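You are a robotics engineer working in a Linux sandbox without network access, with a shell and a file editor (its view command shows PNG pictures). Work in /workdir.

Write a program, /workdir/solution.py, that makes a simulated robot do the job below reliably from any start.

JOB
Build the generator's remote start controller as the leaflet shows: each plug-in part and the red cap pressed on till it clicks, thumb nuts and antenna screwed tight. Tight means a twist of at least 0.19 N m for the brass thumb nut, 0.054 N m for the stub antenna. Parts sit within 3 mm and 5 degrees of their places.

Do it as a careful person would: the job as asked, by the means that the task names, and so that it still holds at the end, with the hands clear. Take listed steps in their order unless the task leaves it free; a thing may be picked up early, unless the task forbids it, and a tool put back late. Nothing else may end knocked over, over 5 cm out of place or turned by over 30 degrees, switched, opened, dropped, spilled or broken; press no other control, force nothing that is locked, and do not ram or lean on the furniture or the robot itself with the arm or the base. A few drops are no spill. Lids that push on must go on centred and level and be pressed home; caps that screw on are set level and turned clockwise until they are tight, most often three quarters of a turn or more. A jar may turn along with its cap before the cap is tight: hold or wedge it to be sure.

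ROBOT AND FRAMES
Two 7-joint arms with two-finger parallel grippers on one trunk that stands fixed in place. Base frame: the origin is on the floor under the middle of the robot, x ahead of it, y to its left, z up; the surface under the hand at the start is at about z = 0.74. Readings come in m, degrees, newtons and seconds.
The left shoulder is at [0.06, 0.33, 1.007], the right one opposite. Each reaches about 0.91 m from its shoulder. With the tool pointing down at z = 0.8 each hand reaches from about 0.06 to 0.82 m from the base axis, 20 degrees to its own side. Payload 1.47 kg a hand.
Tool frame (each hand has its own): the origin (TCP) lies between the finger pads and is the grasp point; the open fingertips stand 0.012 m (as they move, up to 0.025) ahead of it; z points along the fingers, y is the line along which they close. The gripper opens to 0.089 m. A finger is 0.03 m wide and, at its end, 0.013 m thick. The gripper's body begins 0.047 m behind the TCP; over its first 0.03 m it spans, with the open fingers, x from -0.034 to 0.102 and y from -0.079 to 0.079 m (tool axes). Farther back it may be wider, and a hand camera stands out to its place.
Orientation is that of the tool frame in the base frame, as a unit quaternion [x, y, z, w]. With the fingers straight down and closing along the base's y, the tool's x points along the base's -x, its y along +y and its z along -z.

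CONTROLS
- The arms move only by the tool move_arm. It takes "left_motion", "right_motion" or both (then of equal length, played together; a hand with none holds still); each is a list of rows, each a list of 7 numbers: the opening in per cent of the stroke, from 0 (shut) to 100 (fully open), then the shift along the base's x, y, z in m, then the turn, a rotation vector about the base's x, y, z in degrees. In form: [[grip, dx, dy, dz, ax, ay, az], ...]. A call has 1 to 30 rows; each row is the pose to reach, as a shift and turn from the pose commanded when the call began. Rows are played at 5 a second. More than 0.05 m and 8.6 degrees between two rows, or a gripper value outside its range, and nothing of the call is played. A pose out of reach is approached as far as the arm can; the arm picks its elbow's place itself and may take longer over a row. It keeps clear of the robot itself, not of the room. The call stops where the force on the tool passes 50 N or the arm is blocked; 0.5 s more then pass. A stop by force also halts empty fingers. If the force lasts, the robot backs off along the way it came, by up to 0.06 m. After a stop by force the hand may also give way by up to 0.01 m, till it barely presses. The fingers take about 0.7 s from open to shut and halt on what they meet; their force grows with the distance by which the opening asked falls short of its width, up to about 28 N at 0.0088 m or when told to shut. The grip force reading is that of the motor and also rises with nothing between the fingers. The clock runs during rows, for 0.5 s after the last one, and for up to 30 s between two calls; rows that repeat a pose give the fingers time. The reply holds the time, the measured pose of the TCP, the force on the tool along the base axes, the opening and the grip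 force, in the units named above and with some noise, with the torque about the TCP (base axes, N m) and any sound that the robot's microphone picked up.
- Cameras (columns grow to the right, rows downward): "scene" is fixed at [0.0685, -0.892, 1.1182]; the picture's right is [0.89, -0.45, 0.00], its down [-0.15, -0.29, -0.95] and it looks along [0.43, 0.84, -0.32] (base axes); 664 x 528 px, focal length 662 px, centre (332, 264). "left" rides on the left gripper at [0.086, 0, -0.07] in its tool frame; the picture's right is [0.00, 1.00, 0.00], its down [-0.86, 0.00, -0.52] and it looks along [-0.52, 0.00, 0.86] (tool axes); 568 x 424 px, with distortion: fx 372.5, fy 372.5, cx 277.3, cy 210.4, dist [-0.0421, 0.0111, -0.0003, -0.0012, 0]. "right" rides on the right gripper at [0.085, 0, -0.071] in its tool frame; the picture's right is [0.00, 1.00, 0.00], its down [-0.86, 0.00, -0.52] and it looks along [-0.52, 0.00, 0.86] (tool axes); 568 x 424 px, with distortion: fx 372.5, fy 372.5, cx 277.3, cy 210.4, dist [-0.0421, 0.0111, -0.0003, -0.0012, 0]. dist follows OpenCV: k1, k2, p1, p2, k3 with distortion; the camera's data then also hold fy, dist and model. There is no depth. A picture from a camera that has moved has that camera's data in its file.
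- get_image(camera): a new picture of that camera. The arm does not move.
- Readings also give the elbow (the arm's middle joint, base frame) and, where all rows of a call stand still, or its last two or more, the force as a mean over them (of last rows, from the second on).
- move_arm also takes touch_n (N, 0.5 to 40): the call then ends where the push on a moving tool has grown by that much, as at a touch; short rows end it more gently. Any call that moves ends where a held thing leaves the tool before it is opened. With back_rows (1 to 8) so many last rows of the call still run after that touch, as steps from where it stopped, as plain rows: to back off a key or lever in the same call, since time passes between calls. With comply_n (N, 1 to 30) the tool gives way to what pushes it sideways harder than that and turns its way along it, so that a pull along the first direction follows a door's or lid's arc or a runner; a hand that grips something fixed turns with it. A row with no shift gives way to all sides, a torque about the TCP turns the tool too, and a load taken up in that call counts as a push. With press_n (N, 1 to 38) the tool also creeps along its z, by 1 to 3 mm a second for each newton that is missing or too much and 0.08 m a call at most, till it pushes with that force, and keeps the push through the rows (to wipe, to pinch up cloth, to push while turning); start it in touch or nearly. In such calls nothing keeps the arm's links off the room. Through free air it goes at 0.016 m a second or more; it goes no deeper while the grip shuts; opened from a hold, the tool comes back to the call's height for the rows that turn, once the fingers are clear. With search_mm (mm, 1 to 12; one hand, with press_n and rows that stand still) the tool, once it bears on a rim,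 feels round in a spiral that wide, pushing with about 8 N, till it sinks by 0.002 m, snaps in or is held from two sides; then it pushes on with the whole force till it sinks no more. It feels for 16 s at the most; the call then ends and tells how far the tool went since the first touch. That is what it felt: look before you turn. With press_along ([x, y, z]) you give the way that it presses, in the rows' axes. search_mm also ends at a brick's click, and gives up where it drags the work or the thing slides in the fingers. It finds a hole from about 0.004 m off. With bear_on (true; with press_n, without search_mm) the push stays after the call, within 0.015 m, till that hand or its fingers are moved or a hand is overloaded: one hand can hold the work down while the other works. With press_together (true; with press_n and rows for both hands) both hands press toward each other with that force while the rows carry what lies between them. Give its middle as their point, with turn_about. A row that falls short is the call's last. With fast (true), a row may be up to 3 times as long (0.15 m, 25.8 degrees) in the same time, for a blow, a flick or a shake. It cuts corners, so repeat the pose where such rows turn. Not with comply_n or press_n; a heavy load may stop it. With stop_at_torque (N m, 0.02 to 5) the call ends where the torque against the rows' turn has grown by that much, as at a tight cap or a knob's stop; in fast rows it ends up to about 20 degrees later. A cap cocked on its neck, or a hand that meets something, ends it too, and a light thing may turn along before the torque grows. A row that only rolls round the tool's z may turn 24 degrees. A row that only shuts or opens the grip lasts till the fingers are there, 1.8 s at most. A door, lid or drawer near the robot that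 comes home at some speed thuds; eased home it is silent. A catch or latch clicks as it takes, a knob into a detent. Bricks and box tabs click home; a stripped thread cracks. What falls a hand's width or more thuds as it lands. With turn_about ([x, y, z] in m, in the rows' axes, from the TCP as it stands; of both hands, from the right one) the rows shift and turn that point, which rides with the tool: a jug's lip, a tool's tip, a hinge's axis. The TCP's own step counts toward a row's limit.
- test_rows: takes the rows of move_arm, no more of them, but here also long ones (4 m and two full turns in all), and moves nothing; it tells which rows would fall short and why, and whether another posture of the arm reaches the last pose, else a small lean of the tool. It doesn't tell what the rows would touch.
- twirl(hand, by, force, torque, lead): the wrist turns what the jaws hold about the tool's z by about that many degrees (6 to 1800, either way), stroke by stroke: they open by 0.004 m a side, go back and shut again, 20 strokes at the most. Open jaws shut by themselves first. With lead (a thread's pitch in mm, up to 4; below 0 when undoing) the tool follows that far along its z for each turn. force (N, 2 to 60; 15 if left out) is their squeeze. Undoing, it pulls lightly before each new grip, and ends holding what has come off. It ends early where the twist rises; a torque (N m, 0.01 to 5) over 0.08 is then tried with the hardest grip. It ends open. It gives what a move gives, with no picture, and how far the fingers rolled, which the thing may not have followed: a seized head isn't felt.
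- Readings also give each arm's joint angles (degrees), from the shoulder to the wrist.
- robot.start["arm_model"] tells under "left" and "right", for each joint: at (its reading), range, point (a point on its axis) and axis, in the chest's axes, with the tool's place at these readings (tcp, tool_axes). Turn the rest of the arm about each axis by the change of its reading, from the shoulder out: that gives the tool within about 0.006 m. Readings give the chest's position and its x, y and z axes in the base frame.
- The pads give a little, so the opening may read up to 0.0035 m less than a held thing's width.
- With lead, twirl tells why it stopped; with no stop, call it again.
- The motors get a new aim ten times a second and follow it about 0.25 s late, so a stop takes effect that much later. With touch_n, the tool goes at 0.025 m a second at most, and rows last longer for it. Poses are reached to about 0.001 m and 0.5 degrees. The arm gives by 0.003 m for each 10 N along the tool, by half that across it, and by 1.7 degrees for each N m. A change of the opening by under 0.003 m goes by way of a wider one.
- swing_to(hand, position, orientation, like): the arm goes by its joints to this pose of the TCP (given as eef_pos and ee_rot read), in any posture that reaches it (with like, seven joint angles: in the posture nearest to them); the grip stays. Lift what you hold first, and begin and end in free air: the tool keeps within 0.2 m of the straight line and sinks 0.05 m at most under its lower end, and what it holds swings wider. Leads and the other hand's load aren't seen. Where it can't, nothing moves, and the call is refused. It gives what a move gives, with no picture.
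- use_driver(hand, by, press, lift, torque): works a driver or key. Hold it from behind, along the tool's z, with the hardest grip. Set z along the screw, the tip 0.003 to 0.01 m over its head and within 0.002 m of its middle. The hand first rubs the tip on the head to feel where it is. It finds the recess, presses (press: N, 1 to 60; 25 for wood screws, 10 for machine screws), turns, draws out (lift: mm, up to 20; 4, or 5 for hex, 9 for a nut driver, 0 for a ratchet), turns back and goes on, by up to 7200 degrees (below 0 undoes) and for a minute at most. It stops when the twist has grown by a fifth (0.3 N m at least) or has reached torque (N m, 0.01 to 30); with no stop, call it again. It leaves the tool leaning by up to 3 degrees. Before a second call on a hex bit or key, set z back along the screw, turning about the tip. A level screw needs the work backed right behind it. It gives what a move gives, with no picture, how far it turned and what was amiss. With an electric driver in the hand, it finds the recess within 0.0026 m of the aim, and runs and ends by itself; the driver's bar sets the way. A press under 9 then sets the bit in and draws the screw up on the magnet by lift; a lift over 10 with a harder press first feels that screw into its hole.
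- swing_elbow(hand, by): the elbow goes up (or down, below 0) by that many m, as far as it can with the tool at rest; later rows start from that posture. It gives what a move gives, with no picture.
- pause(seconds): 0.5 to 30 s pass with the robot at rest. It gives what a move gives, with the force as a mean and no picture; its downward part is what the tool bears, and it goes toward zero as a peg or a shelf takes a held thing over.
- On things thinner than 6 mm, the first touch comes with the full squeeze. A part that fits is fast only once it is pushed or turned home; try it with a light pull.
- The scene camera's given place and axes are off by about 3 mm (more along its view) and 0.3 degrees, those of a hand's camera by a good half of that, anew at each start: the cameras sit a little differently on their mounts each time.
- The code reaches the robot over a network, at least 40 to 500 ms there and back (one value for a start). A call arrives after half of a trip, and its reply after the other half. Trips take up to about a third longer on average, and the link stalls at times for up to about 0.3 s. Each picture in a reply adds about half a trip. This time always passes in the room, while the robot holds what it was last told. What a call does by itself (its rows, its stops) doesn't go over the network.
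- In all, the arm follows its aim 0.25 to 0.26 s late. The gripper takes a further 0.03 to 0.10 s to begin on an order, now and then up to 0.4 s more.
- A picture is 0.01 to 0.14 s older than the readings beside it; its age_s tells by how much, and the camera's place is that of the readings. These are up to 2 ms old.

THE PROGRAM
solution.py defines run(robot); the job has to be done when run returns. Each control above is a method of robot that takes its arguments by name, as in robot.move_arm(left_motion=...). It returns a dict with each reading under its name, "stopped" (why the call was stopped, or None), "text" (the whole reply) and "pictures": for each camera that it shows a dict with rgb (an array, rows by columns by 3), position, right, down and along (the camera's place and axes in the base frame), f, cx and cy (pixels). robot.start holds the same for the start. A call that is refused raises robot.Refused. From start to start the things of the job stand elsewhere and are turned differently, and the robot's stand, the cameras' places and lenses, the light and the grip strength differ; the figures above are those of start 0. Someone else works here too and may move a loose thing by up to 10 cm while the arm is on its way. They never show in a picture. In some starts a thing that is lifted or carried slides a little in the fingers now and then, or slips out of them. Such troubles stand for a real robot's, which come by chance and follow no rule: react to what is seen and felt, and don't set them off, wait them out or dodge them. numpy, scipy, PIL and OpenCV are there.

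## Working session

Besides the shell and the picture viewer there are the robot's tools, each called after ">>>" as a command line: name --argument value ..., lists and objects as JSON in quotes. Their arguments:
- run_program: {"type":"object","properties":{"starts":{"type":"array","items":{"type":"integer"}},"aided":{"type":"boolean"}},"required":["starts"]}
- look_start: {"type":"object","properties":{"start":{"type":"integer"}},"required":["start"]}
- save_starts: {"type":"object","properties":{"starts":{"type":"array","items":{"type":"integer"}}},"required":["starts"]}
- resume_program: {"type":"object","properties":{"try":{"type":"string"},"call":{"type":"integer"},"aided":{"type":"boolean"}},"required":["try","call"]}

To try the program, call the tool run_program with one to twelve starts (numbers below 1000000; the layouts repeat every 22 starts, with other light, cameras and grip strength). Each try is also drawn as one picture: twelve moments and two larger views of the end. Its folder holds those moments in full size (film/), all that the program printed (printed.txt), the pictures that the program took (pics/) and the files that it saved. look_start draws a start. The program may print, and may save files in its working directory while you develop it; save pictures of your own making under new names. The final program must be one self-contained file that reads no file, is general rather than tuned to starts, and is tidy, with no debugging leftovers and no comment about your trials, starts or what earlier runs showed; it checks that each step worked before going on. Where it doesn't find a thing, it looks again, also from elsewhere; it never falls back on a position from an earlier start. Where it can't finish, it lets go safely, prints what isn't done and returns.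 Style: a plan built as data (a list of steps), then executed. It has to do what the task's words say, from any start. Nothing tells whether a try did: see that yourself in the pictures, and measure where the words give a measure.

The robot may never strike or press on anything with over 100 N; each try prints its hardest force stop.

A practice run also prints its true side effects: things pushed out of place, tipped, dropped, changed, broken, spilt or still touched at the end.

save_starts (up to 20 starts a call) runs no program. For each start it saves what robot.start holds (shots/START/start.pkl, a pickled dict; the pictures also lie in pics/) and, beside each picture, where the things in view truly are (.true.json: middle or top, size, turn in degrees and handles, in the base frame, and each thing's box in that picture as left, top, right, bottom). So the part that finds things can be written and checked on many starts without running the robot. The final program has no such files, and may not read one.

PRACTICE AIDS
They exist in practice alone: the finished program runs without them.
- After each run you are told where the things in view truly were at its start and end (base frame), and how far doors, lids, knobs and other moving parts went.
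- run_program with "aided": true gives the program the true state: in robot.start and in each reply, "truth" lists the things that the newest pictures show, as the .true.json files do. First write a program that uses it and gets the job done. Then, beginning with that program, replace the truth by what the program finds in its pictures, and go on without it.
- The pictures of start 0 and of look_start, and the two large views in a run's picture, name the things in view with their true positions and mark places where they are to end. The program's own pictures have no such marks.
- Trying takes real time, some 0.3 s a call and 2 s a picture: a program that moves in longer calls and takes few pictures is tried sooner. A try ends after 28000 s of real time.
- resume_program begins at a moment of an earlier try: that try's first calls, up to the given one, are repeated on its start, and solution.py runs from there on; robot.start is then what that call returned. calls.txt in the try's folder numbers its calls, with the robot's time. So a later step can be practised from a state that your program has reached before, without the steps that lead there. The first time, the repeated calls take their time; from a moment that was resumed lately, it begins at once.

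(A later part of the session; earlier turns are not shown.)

```bash
cd /workdir; cat src/k_station.py src/l_eyes.py
```

```text
# ---------------------------------------------------------------- getting about

class Station:
    """The robot's two arms and what it knows of the table."""
    RISES = (0, 0.012, 0.03, 0.06, 0.1, 0.15, 0.21)
    SWING_ROOM = 13 * MM

    def __init__(self, robot):
        self.arms = self.left, self.right = [Arm(robot, name) for name in ('left', 'right')]
        self.table = 0.74
        self.things, self.given_up = [], []
        self.mapped = None, None

    def lying(self, *without):
        """The things that no hand holds."""
        return [thing for thing in self.things if thing not in without and all(thing is not arm.load for arm in self.arms)]

    def terrain(self, *without):
        things = self.lying(*without)
        state = [self.table] + [(thing.name, thing.T.tobytes()) for thing in things]
        if state != self.mapped[0]:
            self.mapped = state, Terrain(self.table, things)
        return self.mapped[1]

    def ladder(self, arm, T, joints):
        """The poses straight above one that the arm reaches: each with its rise and posture."""
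        poses = np.array([shift(z=rise) @ T for rise in self.RISES])
        postures, reached = arm.kinematics.inverse(poses, joints, rounds=15)
        return [rung for rung, ok in zip(zip(self.RISES, poses, postures), reached) if ok] or [(0, T, joints)]

    def route(self, arm, target, joints):
        """The lowest two poses, over the tool and over the target, between which the arm swings clear."""
        pairs, narrow = itertools.product(self.ladder(arm, arm.tool, arm.joints), self.ladder(arm, target, joints)), None
        for start, end in sorted(pairs, key=lambda pair: pair[0][0] + pair[1][0]):
            count = 4 + int(np.abs(end[2] - start[2]).max() / 3)
            room = arm.room(self.terrain(), np.linspace(start[2], end[2], count)).min()
            if room >= self.SWING_ROOM:
                return start, end
            if room >= self.SWING_ROOM / 2:
                narrow = start, end
        return narrow

    def approach(self, arm, target, last):
        """Brings the tool to a pose in a posture from which it can go on to the `last` pose."""
        joints = arm.kinematics.inverse(last[None])[0]
        self.travel(arm, target, arm.kinematics.inverse(target[None], joints, rounds=15)[0][0])

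    def travel(self, arm, target, joints):
        """Brings the tool to a pose in free air, over whatever is in the way."""
        self.park(self.right if arm is self.left else self.left)
        route = self.route(arm, target, joints)
        if not route:
            self.park(arm)
        self.swing(arm, target, route or self.route(arm, target, joints))

    def swing(self, arm, target, route):
        if not route:
            raise Trouble('there is no clear way')
        (rise, above, _), (drop, over, posture) = route
        if rise:
            arm.move(above)
        try:
            arm.swing(over, posture)
        except Refusal:
            self.creep(arm, posture)
        if drop and not arm.stopped:
            arm.move(target)
        if arm.stopped or distance(arm.tool, target) > 5 * MM:
            raise Trouble(f'the {arm.name} arm did not get where it was sent')

    def creep(self, arm, posture):
        """Follows the way of a swing with plain moves."""
        count = 2 + int(np.abs(posture - arm.joints).max() / 25)
        for T in arm.kinematics.forward(np.linspace(arm.joints, posture, count)[1:])[0]:
            arm.move(T)
            if arm.stopped:
                return

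    def park(self, arm):
        """Takes an arm up and to its own side."""
        rest = pose(rot(Z, -20 * arm.side) @ rot(Y, 180), (0.27, 0.54 * arm.side, self.table + 0.3))
        if distance(arm.tool, rest) > 0.02:
            self.swing(arm, rest, self.route(arm, rest, arm.kinematics.inverse(rest[None])[0][0]))

    def look_from(self, arm, poses):
        """A picture from the first of the tool's poses that is clear and within reach."""
        poses = np.array(poses)
        postures, reached = arm.kinematics.inverse(poses)
        for k in np.flatnonzero(reached & (arm.room(self.terrain(), postures) >= self.SWING_ROOM))[:3]:
            with contextlib.suppress(Trouble):
                self.travel(arm, poses[k], postures[k])
                arm.play(np.zeros((1, 6)))
                return arm.picture()
        return None

    def look_at(self, arm, point, reach, elevation, azimuth):
        """A picture of a point, from as near the given direction as can be."""
        changes = itertools.product((0, -10, 10, -20, 20), (0, -15, 15, -30, 30, -50, 50), (0, 0.04, 0.08))
        changes = sorted(changes, key=lambda c: abs(c[0]) + abs(c[1]) / 2 + 300 * c[2])
        return self.look_from(arm, [arm.looking(point, reach + far, min(elevation + up, 85), azimuth + aside) for up, aside, far in changes])

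# ---------------------------------------------------------------- finding things

class Misplaced(Trouble):
    """A thing has to be taken up again."""


class Lost(Misplaced):
    """A thing is not where it was taken to be."""

    def __init__(self, thing):
        super().__init__(f'the {thing.name} is not where it was')
        self.thing = thing


class Eyes(Station):
    """Finds the things on the table and keeps track of them."""
    # points to look at (ahead of the base's middle, and to the arm's side), distances, elevations, and azimuths toward the other side
    SWEEP = [((-0.04, 0.2), 0.34, 62, 0), ((0.19, 0.2), 0.34, 60, 0), ((0.19, 0.42), 0.34, 60, 0), ((-0.04, 0.42), 0.34, 62, 0),
             ((0.0, 0.36), 0.34, 58, 90), ((0.2, 0.3), 0.33, 55, 70), ((0.16, 0.0), 0.28, 60, 60)]
    SECOND_SWEEP = [((-0.08, 0.1), 0.27, 70, 60), ((-0.05, 0.3), 0.27, 70, -50), ((-0.03, 0.52), 0.3, 65, -50), ((0.25, 0.5), 0.3, 60, -30),
                    ((0.3, 0.3), 0.3, 55, 10), ((0.13, 0.28), 0.27, 75, -40), ((0.28, 0.12), 0.28, 55, 30), ((0.08, 0.08), 0.26, 75, 0)]
    AROUND_BASE = [((0, 0), 0.26, 50, 0), ((0, 0), 0.25, 48, 90), ((0, 0), 0.26, 65, 165), ((0, 0), 0.27, 62, -50)]

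    def the(self, kind):
        return next((thing for thing in self.things if thing.kind is kind), None)

    def missing(self):
        """The kinds of the things that have yet to be found."""
        known = collections.Counter(thing.kind for thing in self.things)
        return [kind for kind in (BOARD, COVER, *PARTS) for _ in range(kind.count - known[kind])]

    def nearest_arm(self, point):
        return self.left if point[1] > 0 else self.right

    def on_table(self, points, inset=0.0):
        """Whether points lie over the part of the table that is in front of the leaflet or beside it."""
        x, y, _ = np.moveaxis(apply(inv(self.the(BASE).T), points), -1, 0)
        inside = (np.abs(x) < 0.6 - inset) & (y > inset - 0.155) & (y < 0.5 - inset)
        if self.the(LEAFLET):
            x, y, _ = np.moveaxis(apply(inv(self.the(LEAFLET).T), points), -1, 0)
            inside &= (y < -inset) | (np.abs(x) > 0.21 + inset)
        return inside

    def sweep(self, arm, stops):
        base = self.the(BASE).centre
        views = [self.look_at(arm, base + (ahead, aside * arm.side, 0), reach, elevation, -azimuth * arm.side)
                 for (ahead, aside), reach, elevation, azimuth in stops]
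        return [view for view in views if view]

    def find_base(self):
        views = [arm.first_view for arm in self.arms]
        for arm, x, y in ((self.right, 0.47, -0.03), (self.left, 0.47, 0.15), (self.right, 0.47, -0.2), (self.left, 0.6, 0.0)):
            views += filter(None, [self.look_at(arm, np.array([x, y, self.table]), 0.42, 68, 0)])
            for camera in (self.left.camera, self.right.camera):
                learn_colours(camera, [view for view in views if view.camera is camera])
            T, support = locate_large(BASE, [Evidence(view) for view in views], self.table, GRID[..., 0] > 0)
            if support > 0.33:
                self.things.append(Thing(BASE, T))
                return views
        raise Trouble('the base was not found')

    def find_large(self, kinds, views):
        evidence = [Evidence(view, self.lying()) for view in views]
        for kind in kinds:
            free = self.on_table(GRID) & (self.terrain().height(GRID, 5) < self.table + 2 * MM)
            T, support = locate_large(kind, evidence, self.table, free)
            if support > 0.25:
                self.things.append(Thing(kind, T))

    def find_missing(self, views, searched):
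        """Looks in the pictures for the things that have yet to be found."""
        self.find_large([kind for kind in self.missing() if kind.large], views)
        for dark in (False, True):
            wanted = [kind for kind in self.missing() if not kind.large and (kind.key == 'black') == dark]
            if wanted:
                self.things += find_parts(wanted, views, self.table, self.lying(), searched & self.on_table(GRID))

    def survey(self):
        """Finds the base, corrects the cameras by it, and finds everything else."""
        views = self.find_base()
        base = self.the(BASE)
        for arm in (self.right, self.left):
            wide, close = self.sweep(arm, self.SWEEP), self.sweep(arm, self.AROUND_BASE)
            base.T = calibrate(base.shape, base.T, close)
            balance_colours(arm.camera, base, close)
            views += wide
            base.views += close
            learn_colours(arm.camera, [view for view in views + close if view.camera is arm.camera])
        self.find_large((BOARD, COVER, LEAFLET, TRAY, PEG_BOARD), views)
        self.find_missing(views + base.views, True)
        if self.missing():
            self.search_everywhere(self.SECOND_SWEEP)

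    def search_everywhere(self, stops):
        self.find_missing([view for arm in sorted(self.arms, key=lambda arm: -arm.tool[0, 3]) for view in self.sweep(arm, stops)], True)

    def search_around(self, point):
        """Looks for what is missing within a hand's length of a point."""
        arm, count = self.nearest_arm(point), len(self.missing())
        views = []
        for stops in ((0, -70), (50, -130)):
            views += filter(None, [self.look_at(arm, point, 0.31, 68, azimuth * arm.side) for azimuth in stops])
            self.find_missing(views, np.linalg.norm(GRID[..., :2] - point[:2], axis=2) < 0.16)
            if len(self.missing()) < count:
                return

    def around(self, thing):
        """What may hide a thing."""
        hull = hull_near(thing.centre, self.lying(thing), thing.shape.radius + 0.04)
        held = [(solid, arm.tool @ arm.hold) for arm in self.arms if arm.load not in (None, thing) for solid in arm.load.shape.opaque]
        return Hull(hull.placed + held)

    def support(self, thing, T, views):
        """The share of a thing's edges that the pictures show at a pose."""
        found, total = edge_support(thing.shape, T, views, self.around(thing))
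        return found / (total + 10)

    def refit_level(self, thing, views):
        """Measures the board or the cover afresh; tells what share of its edges the pictures show."""
        others = self.around(thing)
        poses = [fit_edges(thing.shape, shift(*3.5 * MM * offset) @ thing.T, views, (8, 6, 4, 3, 2, 2), others, LEVEL)
                 for offset in (0 * X, X, -X, Y, -Y)]
        supports = [self.support(thing, T, views) for T in poses]
        thing.T = poses[np.argmax(supports)]
        return max(supports)

    def close_views(self, arm, thing):
        """Pictures of a thing from close by, from the two sides on which it shows best."""
        reach = 0.175 + 0.7 * thing.shape.radius
        points = apply(thing.T, thing.shape.skin.points[::1 + len(thing.shape.skin.points) // 60])
        blocking = Hull([(solid, other.T) for other in self.lying(thing) for solid in other.shape.bulk
                         if np.linalg.norm(other.centre - thing.centre) < other.shape.radius + 0.05])
        outward = math.degrees(math.atan2(*(thing.centre - arm.kinematics.shoulder)[1::-1]))
        stops = list(itertools.product((52, 68), outward + np.arange(-150, 181, 30)))
        poses = np.array([arm.looking(thing.centre, reach, *stop) for stop in stops])
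        postures, reached = arm.kinematics.inverse(poses)
        costs = np.array([3 * blocking.hides(points, (T @ arm.mount)[:3, 3], -MM).mean() for T in poses])
        costs += [elevation / 100 + abs(azimuth - outward) / 600 + 0.5 * (abs(azimuth - outward) > 125) for elevation, azimuth in stops]
        costs[~reached | (arm.room(self.terrain(), postures) < self.SWING_ROOM)] = np.inf
        views = []
        while len(views) < 2 and np.isfinite(costs.min()):
            best = costs.argmin()
            views += filter(None, [self.look_from(arm, poses[[best]])])
            costs += [max(0, 80 - abs((azimuth - stops[best][1] + 180) % 360 - 180)) / 60 for _, azimuth in stops]
            costs[best] = np.inf
        views = views or list(filter(None, [self.look_at(arm, thing.centre, reach + 0.06, 45, outward)]))
        if not views:
            raise Trouble(f'the {thing.name} cannot be looked at')
        return views

    def neighbours(self, thing, reach):
        """The loose parts that come within a distance of a thing, the nearest first."""
        points = apply(thing.T, thing.shape.outside[::4])
        gaps = {other: np.linalg.norm(apply(other.T, other.shape.outside[::4])[:, None, :2] - points[:, :2], axis=2).min()
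                for other in self.lying(thing) if not (other.fitted or other.kind.large) and distance(other.T, thing.T) < 0.3}
        return sorted([other for other in gaps if gaps[other] < reach], key=gaps.get)

    def refit_part(self, thing, views):
        """Measures a part afresh, and makes sure of what it is; tells whether the pictures show it."""
        evidence = [Evidence(view, self.lying(thing)) for view in views]
        under = firm_ground(self.table, self.lying())
        alike = {other.kind: other for other in self.things if other.kind.key == thing.kind.key and not (other.sure or other.kind.large)}
        fits = {kind: locate_part(kind, apply(thing.T, thing.kind.key_point), evidence, under, self.around(thing))
                for kind in [thing.kind] + [kind for kind in alike if not (kind is thing.kind or thing.sure)]}
        kind = max(fits, key=lambda kind: fits[kind].merit * fits[kind].support)
        if not plausible(fits[kind]):
            return False
        if kind is not thing.kind:
            alike[kind].become(thing.kind)
            thing.become(kind)
        thing.T, thing.sure = fits[kind].T, fits[kind].support > 0.45
        return True

    def inspect(self, thing):
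        """Measures a thing from close by, along with the parts next to it."""
        views = thing.views = self.close_views(self.nearest_arm(thing.centre), thing)
        if thing.kind.large:
            if self.refit_level(thing, views) < 0.3:
                raise Lost(thing)
            return
        for other in self.neighbours(thing, 0.025):
            if not other.sure and all(view.shows(other.centre[None], None, 30)[0] for view in views):
                self.refit_part(other, views)
        if not self.refit_part(thing, views):
            raise Lost(thing)

    def was_given_up(self, thing):
        """Whether a thing of this kind has gone missing from this very place before."""
        return any(other.kind is thing.kind and np.linalg.norm(other.centre - thing.centre) < 4 * MM for other in self.given_up)

    def still_there(self, thing, view):
        """Whether a picture shows a thing where it was measured, as far as it can show it."""
        if self.was_given_up(thing):
            return True
        if thing.kind.large:
            return self.support(thing, thing.T, [view]) > 0.25
        fit = assess(thing.shape, thing.T, [Evidence(view, self.lying(thing))])
        return fit.area < 120 or fit.odds > 2.5 or plausible(fit, 0.15)

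    def rise(self, thing, seat, views):
        """How far some pictures show a part above its seat, or None if they do not show it there."""
        evidence, rises = [Evidence(view, self.lying(thing)) for view in views], np.arange(-1, 18, 0.5) * MM
        poses = np.array([shift(z=rise) @ seat for rise in rises])
        best = full_merit(evidence, thing.shape, poses, 2).argmax()
        return rises[best] if plausible(assess(thing.shape, poses[best], evidence)) else None
```

```bash
cd /workdir; cat src/m_hands.py src/e_kinds.py src/f_terrain.py
```

```text
# ---------------------------------------------------------------- taking things and putting them down

class Hands(Eyes):
    """Picks things up and puts them down."""
    HOVER = 45 * MM

    def free_spots(self, thing):
        """For each arm, level places with room around them, each with its worth; the last ones are for both arms."""
        terrain, cover = self.terrain(thing), self.the(COVER)
        points = GRID[::5, ::5].reshape(-1, 3) + self.table * Z
        points = [points[self.on_table(points, 0.075)]]
        if self.the(TRAY):
            points.append(apply(self.the(TRAY).T, MM * np.array([(x, y, TRAY_TOP) for x in (-70, 0, 70) for y in (-39, 39)])))
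        if cover and cover.fitted:
            points.append(apply(cover.T, MM * np.array([(x, y, COVER_TOP) for x in (-10, 10) for y in (-50, 50)])))
        points, ring = np.vstack(points), np.array([heading(a) for a in range(0, 360, 30)])
        rises = [terrain.height(points[:, None] + radius * ring, 22).max(1) - points[:, 2] for radius in (0.012, 0.035, 0.06, 0.085)]
        room = -0.3 * sum(rise > 3 * MM for rise in rises) - 0.5 * (rises[1] > 0.5 * MM)
        room[rises[0] > 0.5 * MM] = -np.inf
        room -= sum(np.linalg.norm(points - stay, axis=1) < 0.05 for stay in thing.stays[:-1])

        def best(merits, worths, count):
            found = []
            while len(found) < count and np.isfinite(merits.max()):
                found.append((points[merits.argmax()], worths[merits.argmax()]))
                merits = np.where(np.linalg.norm(points - found[-1][0], axis=1) < 0.07, -np.inf, merits)
            return found

        outs = {arm: points[:, :2] - arm.kinematics.shoulder[:2] for arm in self.arms}
        reaches = {arm: np.linalg.norm(out, axis=1) for arm, out in outs.items()}
        shared, spots = best(0.04 * room - np.maximum(*reaches.values()), room - 0.3, 2), {}
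        for arm, out in outs.items():
            worths = room - 5 * np.maximum(np.abs(reaches[arm] - 0.45) - 0.05, 0) - 0.5 * np.abs(np.arctan2(out[:, 1], out[:, 0]))
            spots[arm] = best(worths, worths, 3) + shared
        return spots

    def plan_staging(self, thing, goals, most_lean):
        """The safest grip for laying a part on a free spot, or None."""
        plan = functools.partial(staging_grip, self.arms, self.terrain(thing), thing, self.free_spots(thing), goals, most_lean)
        grip = plan()
        for gap in (4, 9) if tilt_of(thing.T) > 135 else ():
            if safety(grip) < 1.75:
                grip = max(grip, plan(gap=gap * MM), key=safety)
        if not grip or not thing.laid_out and safety(grip) < SAFE:
            grip = max(grip, plan(rough=True), key=safety)
        return grip

    def plan_sliding(self, thing):
        """A pinch for sliding a part out of a tight place on the table, or None."""
        flat = apply(thing.T, thing.shape.corners)[:, 2].min() < self.table + 1.5 * MM
        if flat and not thing.laid_out and thing.slides < 3:
            return sliding_grip(self.arms, self.terrain(thing), thing, self.on_table)
        return None

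    def lies_on(self, other, thing):
        points = apply(thing.T, thing.shape.outside[::2])
        return other.centre[2] > thing.centre[2] + 3 * MM and np.mean(Terrain(0.0, [other]).height(points) > points[:, 2]) > 0.08

    def set_aside(self, thing, goals=(), most_lean=0, depth=2):
        """Lays a part that has been measured on a free spot, or else the part that is in its way."""
        covered = [other for other in self.neighbours(thing, 3 * MM) if self.lies_on(other, thing)]
        grip = None if covered and depth else self.plan_staging(thing, goals, most_lean)
        pinch = None if covered or safety(grip) >= SAFE else self.plan_sliding(thing)
        in_the_way = covered or self.neighbours(thing, 0.025)
        if pinch:
            self.slide(thing, pinch)
        elif grip:
            self.take(thing, grip)
            self.put_down(grip.arm, grip.goal)
            thing.stays.append(thing.centre)
        elif in_the_way and depth:
            self.inspect(in_the_way[0])
            self.set_aside(in_the_way[0], depth=depth - 1)
        else:
            raise Trouble(f'the {thing.name} cannot be gripped where it lies')

    def close_on(self, thing, grip):
        """Closes the fingers on a thing."""
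        arm, tool = grip.arm, grip.start @ grip.pose
        out = unit(Z - tool[2, 1] * tool[:3, 1])
        rise = apply(thing.T, thing.shape.corners)[:, 2].max() - apply(tool, finger_sweep(round(grip.width / MM), 2))[:, 2].min()
        near = shift(*min(rise + 4 * MM, 20 * MM) * out) @ tool
        arm.tried += [tool, grip.goal @ grip.pose]
        if abs(arm.opening - grip.width - 2 * grip.slack) > MM:
            arm.set_opening(grip.width + 2 * grip.slack)
        self.approach(arm, shift(z=max(0.025, rise - 0.012)) @ near, tool)
        if not self.still_there(thing, arm.picture()):
            raise Lost(thing)
        arm.settle(near, touch_n=6 if rise > 0.03 else None)
        if not arm.feel_to(tool):
            raise Trouble(f'the fingers met something on their way down to the {thing.name}')
        arm.set_opening(0)
        arm.grasp = arm.gap

    def slide(self, thing, grip):
        """Pinches a part and slides it along the table."""
        arm = grip.arm
        self.close_on(thing, grip)
        thing.slides += 1
        arm.move(grip.goal @ grip.pose, speed=0.025, touch_n=12)
        thing.T = shift(z=-MM) @ arm.tool @ inv(grip.pose)
        arm.set_opening(max(arm.gap, grip.width) + 4 * MM)
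        self.withdraw(arm)

    def take(self, thing, grip):
        """Grips a thing and lifts it."""
        arm, tool = grip.arm, grip.start @ grip.pose
        self.close_on(thing, grip)
        if not -6 * MM < arm.grasp - grip.width < 3 * MM or arm.grasp < 3 * MM:
            arm.set_opening(grip.width + 2 * grip.slack)
            raise Lost(thing) if arm.grasp < 3 * MM else Trouble(f'the fingers did not close on the {thing.name} as they should')
        arm.load, arm.hold, arm.source = thing, inv(grip.pose), grip.start
        arm.hold[:3, 3] += (inv(arm.tool) @ tool)[:3, 3] * (1, 0, 1)
        arm.move_by(self.HOVER * Z, touch_n=15)
        self.check_load(arm)
        if arm.stopped:
            self.release(arm, grip.slack)
            raise Trouble(f'the {thing.name} did not come free')

    def check_load(self, arm):
        """Makes sure that the fingers still hold their load."""
        thing = arm.load
        thing.T = arm.tool @ arm.hold
        if arm.gap < 3 * MM:
            arm.load = None
            raise Lost(thing)

    def bring(self, arm, goal, above):
        """Carries the load to some height above a pose."""
        self.approach(arm, shift(z=above) @ goal @ inv(arm.hold), goal @ inv(arm.hold))
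        self.check_load(arm)

    def put_down(self, arm, goal):
        """Lowers the load till it bears, and lets go."""
        self.bring(arm, goal, 0.035)
        self.measure_hold(arm)
        arm.move(shift(z=-0.005) @ goal @ inv(arm.hold), speed=0.012, touch_n=2)
        self.check_load(arm)
        self.release(arm, 3 * MM)

    def shed(self, arm):
        """Sets a part that has slipped out of its hold on a free spot, with the fingers wide open."""
        spot = self.free_spots(arm.load)[arm][0][0]
        tool = pose(tool_axes(Y, 0), spot + (fingertip(arm.gap) + 2 * MM) * Z)
        self.approach(arm, shift(z=0.06) @ tool, tool)
        arm.move(tool, speed=0.012, touch_n=2)
        self.release(arm, 15 * MM)

    def release(self, arm, slack):
        """Lets go of the load and lifts the fingers off it."""
        thing = arm.load
        thing.T, arm.load = arm.tool @ arm.hold, None
        arm.set_opening(min(arm.gap + 2 * slack, STROKE))
        self.withdraw(arm)

    def withdraw(self, arm):
        arm.move_by(self.HOVER * Z, speed=0.1)

    def measure_hold(self, arm):
        """Looks where the load sits between the fingers."""
        view, thing = arm.picture(), arm.load
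        self.check_load(arm)
        upward = thing.T[:3, :3] @ arm.source[2, :3]
        fit = locate_held(thing.shape, thing.T, Evidence(view, self.lying(), in_hand=True), arm.tool[:3, 1], upward)
        if not thing.kind.large and (abs(arm.gap - arm.grasp) > 4 * MM or fit.odds < -1.2 and fit.support < 0.1):
            self.shed(arm)
            raise Lost(thing)
        # The cover's clear walls tell no more than how far it has slid down.
        thing.T = shift(z=fit.T[2, 3] - thing.T[2, 3]) @ thing.T if thing.kind is COVER else fit.T
        arm.hold = inv(arm.tool) @ thing.T

# ---------------------------------------------------------------- kinds of things

class Kind:
    """A kind of thing.

    key: the material it is spotted by; folds: in how many turns about z it looks the same; level: the height at
    which a large thing is sought; handle: the solid to hold it by, with the fingers above `floor`; side_tilt: the tilt
    at which a top-heavy part is let go, so as to stay on its side."""

    def __init__(self, name, shape, key, folds=1, count=1, level=0, handle=None, floor=-1e3, side_tilt=None):
        self.name, self.shape, self.key, self.count = name, shape, key, count
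        self.level, self.handle, self.floor, self.side_tilt = level * MM, handle, floor * MM, side_tilt
        self.large, self.round = shape.radius > 0.06, folds > 2
        self.symmetries = np.array([turn(Z, 360 * k / folds) for k in range(folds)])

    def key_point(self):
        """The middle of what shows of the key material."""
        skin = self.shape.skin
        weights = (skin.materials == self.key) * (np.maximum(skin.areas[:, 2], 0) if self.large else np.linalg.norm(skin.areas, axis=1))
        return weights @ skin.points / weights.sum()

    def handle_points(self):
        solids = self.shape.bulk if self.handle is None else [self.shape.solids[self.handle]]
        shape = Shape(solids, 4)
        return np.vstack([shape.corners, shape.edges.points[::2], shape.skin.points])

    def weight_point(self):
        return np.average([s.corners.mean(0) for s in self.shape.bulk], 0, [ConvexHull(s.corners).volume for s in self.shape.bulk])

    def footing(self, down):
        """How far inside its points of support it has its weight when it lies with `down` downward."""
        points = (self.shape.corners - self.weight_point) @ align(down, -Z).T
        feet = points[points[:, 2] < points[:, 2].min() + 0.1 * MM, :2]
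        return (feet @ np.array([heading(a)[:2] for a in range(0, 360, 5)]).T).max(0).min()

    def stands(self):
        return bool(self.footing(-Z) > 3 * MM)

    def rests(self):
        """The orientations in which it stays put on a level surface, the upright one first."""
        downs = ConvexHull(self.shape.corners).equations[:, :3]
        footings, kept = [self.footing(down) for down in downs], []
        for down, footing in sorted(zip(downs, footings), key=lambda pair: -pair[1]):
            down = np.round(down) if np.abs(down).max() > 0.9997 else down
            down = np.array([np.hypot(*down[:2]), 0, down[2]]) if self.round else down
            if footing > 0.3 * MM and all((self.symmetries[:, :3, :3] @ known @ down).max() < 0.98 for known in kept):
                kept.append(down)
        return np.array([pose(align(down, -Z)) for down in sorted(kept, key=lambda down: down[2])])


BASE = Kind('base', base_shape(), 'grey', level=15)
TRAY = Kind('tray', tray_shape(), 'wood', level=18)
PEG_BOARD = Kind('peg board', peg_board_shape(), 'wood', level=16)
LEAFLET = Kind('leaflet', leaflet_shape(), 'paper')
BOARD = Kind('circuit board', board_shape(), 'pcb', level=9, handle=1, floor=SOCKET_TOP + 1.5)
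COVER = Kind('clear cover', cover_shape(), 'yellow', handle=1, floor=COVER_TOP + 2)
FUSES = {c: Kind(f'{c} blade fuse', fuse_shape(c), c, folds=2) for c in FUSE_X}
BLOCKS = {c: Kind(f'{c} terminal block', block_shape(c), c) for c in BLOCK_X}
MODULES = {c: Kind(f'{c} {use} module', module_shape(c), c) for c, use in (('blue', 'wireless'), ('red', 'timer'))}
RELAY = Kind('cube relay', relay_shape(), 'black', folds=2, count=4)
NUT = Kind('brass thumb nut', nut_shape(), 'brass', folds=24, count=4)
CAP = Kind('red mushroom cap', cap_shape(), 'red', folds=24, side_tilt=68)
ANTENNA = Kind('stub antenna', antenna_shape(), 'black', folds=24, handle=2, floor=30)
PARTS = [*FUSES.values(), *BLOCKS.values(), *MODULES.values(), RELAY, NUT, CAP, ANTENNA]

# ---------------------------------------------------------------- what stands on the table

class Thing:
    """A thing of some kind at a pose."""

    def __init__(self, kind, T):
        self.kind, self.name, self.shape, self.T = kind, kind.name, kind.shape, T
        self.fitted = self.sure = False
        self.stays, self.slides, self.views = [], 0, []
        self.raised = None

    @property
    def centre(self):
        return apply(self.T, self.shape.middle)

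    @property
    def laid_out(self):
        """Whether it lies on the free spot where it was last put."""
        return bool(self.stays) and np.linalg.norm(self.centre - self.stays[-1]) < 0.03

    def become(self, kind):
        """Turns out to be of another kind, in the same place."""
        self.__init__(kind, self.T @ shift(*(self.shape.middle - kind.shape.middle)))

    def relief(self):
        """The thing's top over the terrain's grid: its first cell and the heights."""
        if self.raised is None or self.raised[0] is not self.T:
            corners = Terrain.cells(apply(self.T, self.shape.corners))
            first = corners.min(0)
            tops = np.zeros(corners.max(0) - first + 1)
            for solid in self.shape.bulk:
                cells = Terrain.cells(apply(self.T, solid.corners))
                (i0, j0), (i1, j1) = cells.min(0), cells.max(0) + 1
                x, y = Terrain.ORIGIN[0] + MM * np.arange(i0, i1)[:, None], Terrain.ORIGIN[1] + MM * np.arange(j0, j1)
                normals = solid.normals @ self.T[:3, :3].T
                top, bottom = np.inf, -np.inf
                for n, offset in zip(normals, solid.offsets + normals @ self.T[:3, 3]):
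                    z = (offset + 0.3 * MM * np.hypot(n[0], n[1]) - n[0] * x - n[1] * y) / (n[2] if abs(n[2]) > 1e-6 else 1e-6)
                    top, bottom = (np.minimum(top, z), bottom) if n[2] >= -1e-6 else (top, np.maximum(bottom, z))
                part = tops[i0 - first[0]:i1 - first[0], j0 - first[1]:j1 - first[1]]
                np.maximum(part, np.where(top >= bottom, top, 0), out=part)
            self.raised = self.T, first, np.round(tops / Terrain.UNIT).astype(np.int16)
        return self.raised[1:]


class Terrain:
    """The height of the table and the things on it, on a 1 mm grid, widened by several radii."""
    ORIGIN, SIZE, UNIT = np.array([0.0, -0.85]), np.array([1200, 1700]), 0.1 * MM
    RADII = (1, 2, 3, 5, 8, 14, 22)

    def __init__(self, table, things):
        self.table = table
        heights = np.full(self.SIZE, round(table / self.UNIT), np.int16)
        for thing in things:
            (i, j), tops = thing.relief()
            part = heights[i:i + tops.shape[0], j:j + tops.shape[1]]
            np.maximum(part, tops, out=part)
        self.layers = {0: heights}
        for radius in range(1, self.RADII[-1] + 1):
            heights = cv2.dilate(heights, cv2.getStructuringElement(cv2.MORPH_CROSS if radius % 2 else cv2.MORPH_RECT, (3, 3)))
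            if radius in self.RADII:
                self.layers[radius] = heights

    @classmethod
    def cells(cls, points):
        return np.clip(((points[..., :2] - cls.ORIGIN) / MM + 0.5).astype(int), 0, cls.SIZE - 1)

    def height(self, points, radius=0):
        cells = self.cells(points)
        return self.layers[radius][cells[..., 0], cells[..., 1]] * self.UNIT

    def room(self, points, steep=1.0, radii=(0, 5, 8, 14, 22)):
        """The clearance of each set of points (sets x points x 3). Room below them counts `steep` times."""
        cells = self.cells(points) @ (self.SIZE[1], 1)
        room = np.full(points.shape[:-2], -np.inf)
        for radius in radii:
            above = (points[..., 2] - self.layers[radius].ravel()[cells] * self.UNIT).min(-1)
            room = np.maximum(room, np.minimum(radius * MM, steep * above))
        return room
```

```bash
cd /workdir; cat src/n_job.py
```

```text
# ---------------------------------------------------------------- the job

# The ways in which things go on: the method that puts one on its seat, and the method that makes sure of it there.
SET_ON, PLUG_IN, SCREW_ON = ('lower_on', 'check_place'), ('press_in', 'click_home'), ('thread_on', 'screw_tight')

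# tight (N m): the twist that it has to withstand; final (N m): the twist that it is then given; pitch and length (mm) of
# the thread; tips (mm): how far above the seat the fingertips turn it
Thread = collections.namedtuple('Thread', 'tight final pitch length tips')
NUT_THREAD, ANTENNA_THREAD = Thread(0.2, 0.27, 1.0, 7, 5), Thread(0.06, 0.085, 0.7, 2.2, 55)

# host and seat (mm): where the thing goes; entry (mm): how far above its seat it first meets the host;
# lean (degrees): how far the tool may lean on it
Step = collections.namedtuple('Step', 'way kind host seat entry lean thread', defaults=(0, None))

PLAN = [
    Step(SET_ON, BOARD, BASE, (0, 0, POST_TOP), 19),
    *[Step(SCREW_ON, NUT, BASE, (a * BOARD_STUD, 0, POST_TOP + BOARD_TOP), 17, thread=NUT_THREAD) for a in SIDES],
    *[Step(PLUG_IN, FUSES[colour], BOARD, (x, 0, SOCKET_TOP), 11.2, 55) for colour, x in FUSE_X.items()],
    *[Step(PLUG_IN, BLOCKS[colour], BOARD, (x, FRONT_Y, SOCKET_TOP), 8, 15) for colour, x in BLOCK_X.items()],
    *[Step(PLUG_IN, MODULES[colour], BOARD, (x, FRONT_Y, SOCKET_TOP), 7.2, 15) for colour, x in MODULE_X.items()],
    *[Step(PLUG_IN, RELAY, BOARD, (x, RELAY_Y, SOCKET_TOP), 8, 15) for x in RELAY_X],
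    Step(SET_ON, COVER, BASE, (0, 0, PLATE_TOP), 21, 35),
    *[Step(SCREW_ON, NUT, BASE, (a * EAR_STUD, 0, PLATE_TOP + EAR_TOP), 17, thread=NUT_THREAD) for a in SIDES],
    Step(PLUG_IN, CAP, COVER, (*CAP_STEM, 75), 10, 10),
    Step(SCREW_ON, ANTENNA, COVER, (*ANTENNA_STUD, 72.8), 11, thread=ANTENNA_THREAD),
]


class Job(Hands):
    """Carries out the steps of the plan."""
    TRIES = 10
    ROLL = 23  # degrees that the wrist rolls in one row
    HOME = 2.5 * MM  # how near its seat a thing counts as on it

    def seat(self, step):
        return self.the(step.host).T @ shift(*np.multiply(step.seat, MM))

    def goals(self, step):
        """The poses in which the thing may be let go."""
        return shift(z=MM * (step.thread.length if step.thread else 2 * step.kind.large)) @ self.seat(step) @ step.kind.symmetries

    def choose(self, kind):
        """The loose thing of a kind that is the easiest to take; it is looked for if none is known."""
        for stops in (self.SWEEP, self.SECOND_SWEEP, None):
            things = [thing for thing in self.things if thing.kind is kind and not thing.fitted]
            if things:
                return min(things, key=lambda thing: tilt_of(thing.T) / 100 + distance(thing.T, self.the(BASE).T))
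            if stops:
                self.search_everywhere(stops)
        raise Trouble(f'no {kind.name} was found')

    def in_the_way(self, step):
        """The loose parts that lie where a step needs room; those of its own kind last."""
        seat = self.seat(step)
        things = [thing for thing in self.neighbours(Thing(step.kind, seat), 0.02) if thing.centre[2] > seat[2, 3] - 0.03]
        return sorted(things, key=lambda thing: thing.kind is step.kind)

    def fetch(self, step):
        """Clears the seat and takes the thing, after laying it better if need be; returns the grip."""
        for _ in range(8):
            blockers = self.in_the_way(step)
            thing = blockers[0] if blockers else self.choose(step.kind)
            self.inspect(thing)
            if thing.kind is step.kind and len(blockers) < 2:
                grip = self.plan_direct(thing, step)
                if grip:
                    self.take(thing, grip)
                    return grip
                if thing.kind.large:
                    raise Trouble(f'the {thing.name} is out of reach')
                self.set_aside(thing, self.goals(step), step.lean)
            elif blockers:
                self.set_aside(thing)
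        raise Trouble(f'the {step.kind.name} could not be laid so as to be gripped')

    def plan_direct(self, thing, step):
        if any(self.lies_on(other, thing) for other in self.neighbours(thing, 3 * MM)) and not thing.kind.large:
            return None
        grip = direct_grip(self.arms, self.terrain(thing), thing, self.goals(step), step.lean)
        return grip if grip and grip.firmness > FIRM else None

    def aim(self, step, grip):
        """Brings the load just over its seat, measuring it on the way; returns the pose that it is to take."""
        arm = grip.arm
        goal = self.seat(step) @ pose((inv(self.seat(step)) @ grip.goal)[:3, :3])
        clear = 0.065 if step.kind is COVER else max(step.entry * MM + 0.012, 0.025)
        self.bring(arm, goal, clear + 0.012)
        for _ in range(3):
            aimed = shift(z=clear) @ goal
            arm.move(aimed @ inv(arm.hold), speed=0.08, rest=1)
            self.measure_hold(arm)
            if distance(arm.load.T, aimed) < 2.5 * MM and angle_between(arm.load.T, aimed) < 4:
                break
        arm.settle(shift(z=step.entry * MM + 0.003) @ goal @ inv(arm.hold), speed=0.06, touch_n=8 if step.kind is COVER else None)
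        return goal

    def height(self, arm, goal):
        """How far the load is above a pose."""
        self.check_load(arm)
        return arm.load.T[2, 3] - goal[2, 3]

    def start(self, step, grip, depth, force):
        """Lowers the load into or over what takes it, feeling about if need be, till it is within `depth` of its seat."""
        arm, arm.clicked = grip.arm, False
        for _ in range(3):
            goal = self.aim(step, grip)
            arm.move(shift(z=-0.003) @ goal @ inv(arm.hold), speed=0.015, touch_n=3.5)
            if self.height(arm, goal) > depth and not arm.clicked:
                arm.press(force, (0, 0), search_mm=4)
            if step.kind.large and self.height(arm, goal) > depth:
                arm.press(force, 1.5 * np.sin(np.linspace(0, 2 * math.pi, 20)))
            if self.height(arm, goal) <= depth or arm.clicked:
                return SimpleNamespace(thing=arm.load, arm=arm, goal=goal, width=arm.gap, turned=0, doubtful=False)
            self.withdraw(arm)
        raise Trouble(f'the {step.kind.name} did not find its seat')

    def find_rise(self, placed):
        """How far a part stands above its seat, seen from two sides."""
        thing = placed.thing
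        rise = self.rise(thing, placed.goal, self.close_views(placed.arm, thing))
        if rise is None:
            raise Lost(thing)
        thing.T = shift(z=rise) @ placed.goal
        return rise

    def lower_on(self, step, grip):
        """Lowers the board or the cover over its studs."""
        placed = self.start(step, grip, 4.5 * MM, 10)
        self.release(grip.arm, 3 * MM)
        return placed

    def check_place(self, step, placed):
        """Makes sure that the board or the cover lies in its place."""
        thing = placed.thing
        thing.T = placed.goal
        self.inspect(thing)
        if distance(thing.T, placed.goal) > self.HOME or angle_between(thing.T, placed.goal) > 2:
            raise Misplaced(f'the {thing.name} is not in its place')

    def press_in(self, step, grip):
        """Presses a part into its socket."""
        arm, placed = grip.arm, self.start(step, grip, step.entry * MM - self.HOME, 10)
        for force in (15, 22):
            if not arm.clicked:
                arm.press(force)
        self.check_load(arm)
        self.release(arm, 2 * MM)
        return placed

    def click_home(self, step, placed):
        """Makes sure that a part has clicked home; if not, pushes it with the shut fingers."""
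        if not placed.arm.clicked:
            self.find_rise(placed)
            self.push(placed.arm, placed.thing)
        if not placed.arm.clicked and self.find_rise(placed) > MM:
            raise (Misplaced if placed.doubtful else Trouble)(f'the {step.kind.name} did not click')
        placed.thing.T = placed.goal

    def push(self, arm, thing):
        """Presses on the top of a part with the shut fingers."""
        top = apply(thing.T, thing.shape.high * Z)
        tools = np.array([pose(thing.T[:3, :3] @ tool_axes(heading(yaw), 0), top + fingertip(0) * Z) for yaw in range(0, 360, 90)])
        room = self.terrain(thing).room(apply(shift(z=-0.01) @ tools, fingers_shape(0).outside), 3, FINE)
        tool = tools[np.argmax(arm.ease(self.terrain(), tools) + room / MM - angle_between(tools, arm.tool) / 360)]
        arm.set_opening(0)
        self.approach(arm, shift(z=0.035) @ tool, tool)
        arm.move(shift(z=-0.004) @ tool, speed=0.02, touch_n=4)
        for force in (20, 35):
            arm.press(force)
            if arm.clicked:
                break
        self.withdraw(arm)
        arm.set_opening(0.05)

    def thread_on(self, step, grip):
        """Sets a nut or the antenna on its stud; the antenna is given two turns to stand by itself."""
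        arm, thread = grip.arm, step.thread
        placed = self.start(step, grip, thread.length * MM + self.HOME, 8)
        if step.kind is ANTENNA:
            placed.turned, _ = arm.twirl(720, thread.final, lead=thread.pitch)
        self.release(arm, 2.5 * MM)
        placed.thing.T = shift(z=thread.length * MM) @ placed.goal
        return placed

    def screw_tight(self, step, placed):
        """Turns a nut or the antenna down its stud till it is tight; looks at it if that comes too soon or not at all."""
        arm, thing, thread = placed.arm, placed.thing, step.thread
        if placed.doubtful and self.find_rise(placed) > thread.length * MM + 2 * self.HOME:
            raise Misplaced(f'the {thing.name} is not on its thread')
        tool, span = self.longest_roll(placed, thread.tips * MM)
        arm.set_opening(placed.width + 5 * MM)
        self.approach(arm, shift(z=self.HOVER) @ tool, tool)
        try:
            arm.settle(shift(z=thing.shape.high[2] + (thread.length + 4 - thread.tips) * MM) @ tool)
            if not arm.feel_to(tool):
                raise Trouble(f'the fingers met something on their way down to the {thing.name}')
            tight = self.run_down(placed, thread, tool, span)
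        finally:
            arm.set_opening(placed.width + 5 * MM)
            self.withdraw(arm)
        if not tight or placed.turned < 0.6 * 360 * thread.length / thread.pitch and self.find_rise(placed) > self.HOME:
            raise Trouble(f'the {thing.name} did not get tight on its seat')
        thing.T = placed.goal

    def longest_roll(self, placed, tips):
        """The longest clockwise roll around a part that the open fingers have room for: the tool's first pose, and the degrees."""
        arm, terrain, width = placed.arm, self.terrain(placed.thing), round(placed.width / MM)
        first = pose(tool_axes(Y, 0), placed.goal[:3, 3] + (fingertip(placed.width) + tips) * Z)
        yaws = arm.kinematics.inverse(first[None])[0][0, 6] - np.arange(-150, 151, 2)
        tools = nudge(first, spins(yaws))
        free = terrain.room(apply(tools, finger_sweep(width, 2)), 3, FINE) > 0.9 * MM
        free &= terrain.room(apply(tools, palm_outline(width)), 1, (3,)) > 2.9 * MM
        spans = np.array([2 * np.argmin(np.r_[free[k:k + 70], False]) - 2 for k in range(len(free))])
        best = np.argmax(spans - angle_between(tools, arm.tool) / 60)
        if spans[best] < 14:
            raise Trouble(f'there is no room to turn the {placed.thing.name}')
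        span = min(spans[best], self.ROLL * round(spans[best] / self.ROLL))
        return nudge(tools[best], spins((span - spans[best]) / 2)), span

    def run_down(self, placed, thread, tool, span):
        """Turns a part in strokes of `span` degrees from the tool's pose; tells whether it got tight."""
        arm, expected = placed.arm, 360 * thread.length / thread.pitch
        arm.set_opening(placed.width - 5 * MM)
        if arm.gap < placed.width - 3.5 * MM:
            raise Trouble(f'the {placed.thing.name} is not between the fingers')
        if span > 100:
            return any(self.twist(placed, thread, tool, 720, lead=thread.pitch) for _ in range(4 + round(expected / 720)))
        rolls = np.linspace(0, -span, 1 + math.ceil(span / self.ROLL))
        angles = np.r_[rolls, rolls[-1], rolls[::-1]]
        openings = placed.width + np.where(np.arange(len(angles)) <= len(rolls), -4 * MM, 4.5 * MM)
        repeats, due = 30 // len(angles), True
        for _ in range(round((expected + 1500) / span / repeats)):
            if due and self.twist(placed, thread, tool, min(span, 42)):
                return True
            arm.opening = openings[-1]
            arm.move(tool)
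            arm.play(spins(np.tile(angles, repeats)), np.tile(openings, repeats), stop_at_torque=0.1)
            placed.turned += span * repeats / (2 if arm.stopped else 1)
            due = arm.stopped or placed.turned > expected + 360
        return False

    def twist(self, placed, thread, tool, degrees, **options):
        """Turns a part; tells whether it withstands the twist that counts as tight, and if so gives it the final one."""
        for _ in range(3):
            rolled, withstood = self.twirl_from(placed, tool, degrees, thread.tight, **options)
            if not withstood:
                return False
            if rolled <= 6:
                break
        for _ in range(2):
            self.twirl_from(placed, tool, min(degrees, 36), thread.final, **options)
        return True

    def twirl_from(self, placed, tool, degrees, torque, **options):
        """Turns a part from the tool's pose, which is centred on it meanwhile."""
        arm = placed.arm
        arm.set_opening(placed.width + 4.5 * MM)
        arm.move(tool)
        rolled, withstood = arm.twirl(degrees, torque, **options)
        closing = arm.tool[:3, 1]
        tool[:3, 3] += closing * (closing @ (arm.tool[:3, 3] - tool[:3, 3]))
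        placed.turned += rolled
        return rolled, withstood

    def recover(self, trouble):
        """Gets the hands empty and clear after some trouble, and looks for what has gone missing."""
        lost = trouble.thing if isinstance(trouble, Lost) else None
        again = lost and self.was_given_up(lost)
        if lost:
            self.things.remove(lost)
            self.given_up.append(lost)
        for arm in self.arms:
            if arm.tool[2, 3] < self.table + 0.2:
                self.withdraw(arm)
            if arm.load:
                self.check_load(arm)
                self.put_down(arm, arm.source)
        if lost and not again:
            self.search_around(np.r_[lost.centre[:2], self.table])

    def finish(self):
        """Leaves the hands empty and clear."""
        try:
            self.recover(None)
            for arm in self.arms:
                self.park(arm)
        except Trouble as trouble:
            print(f'The arms are not parked: {trouble}')

    def carry_out(self, step):
        """Does one step, and tries again after any trouble."""
        put, secure = (getattr(self, name) for name in step.way)
        trouble = placed = None
        for arm in self.arms:
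            arm.tried = []
        for _ in range(self.TRIES):
            try:
                if trouble:
                    self.recover(trouble)
                placed = placed or put(step, self.fetch(step))
                secure(step, placed)
                placed.thing.fitted = True
                return
            except Trouble as next_trouble:
                trouble, placed = next_trouble, None if isinstance(next_trouble, Misplaced) else placed
                if placed:
                    placed.doubtful = True
                print(f'{step.kind.name}: {trouble}')
        raise trouble


def run(robot):
    job, left = Job(robot), list(PLAN)
    try:
        job.survey()
        while left:
            job.carry_out(left[0])
            left.pop(0)
    except Trouble as trouble:
        print(f'Stopped: {trouble}. Not done: ' + ', '.join(step.kind.name for step in left))
    job.finish()
```

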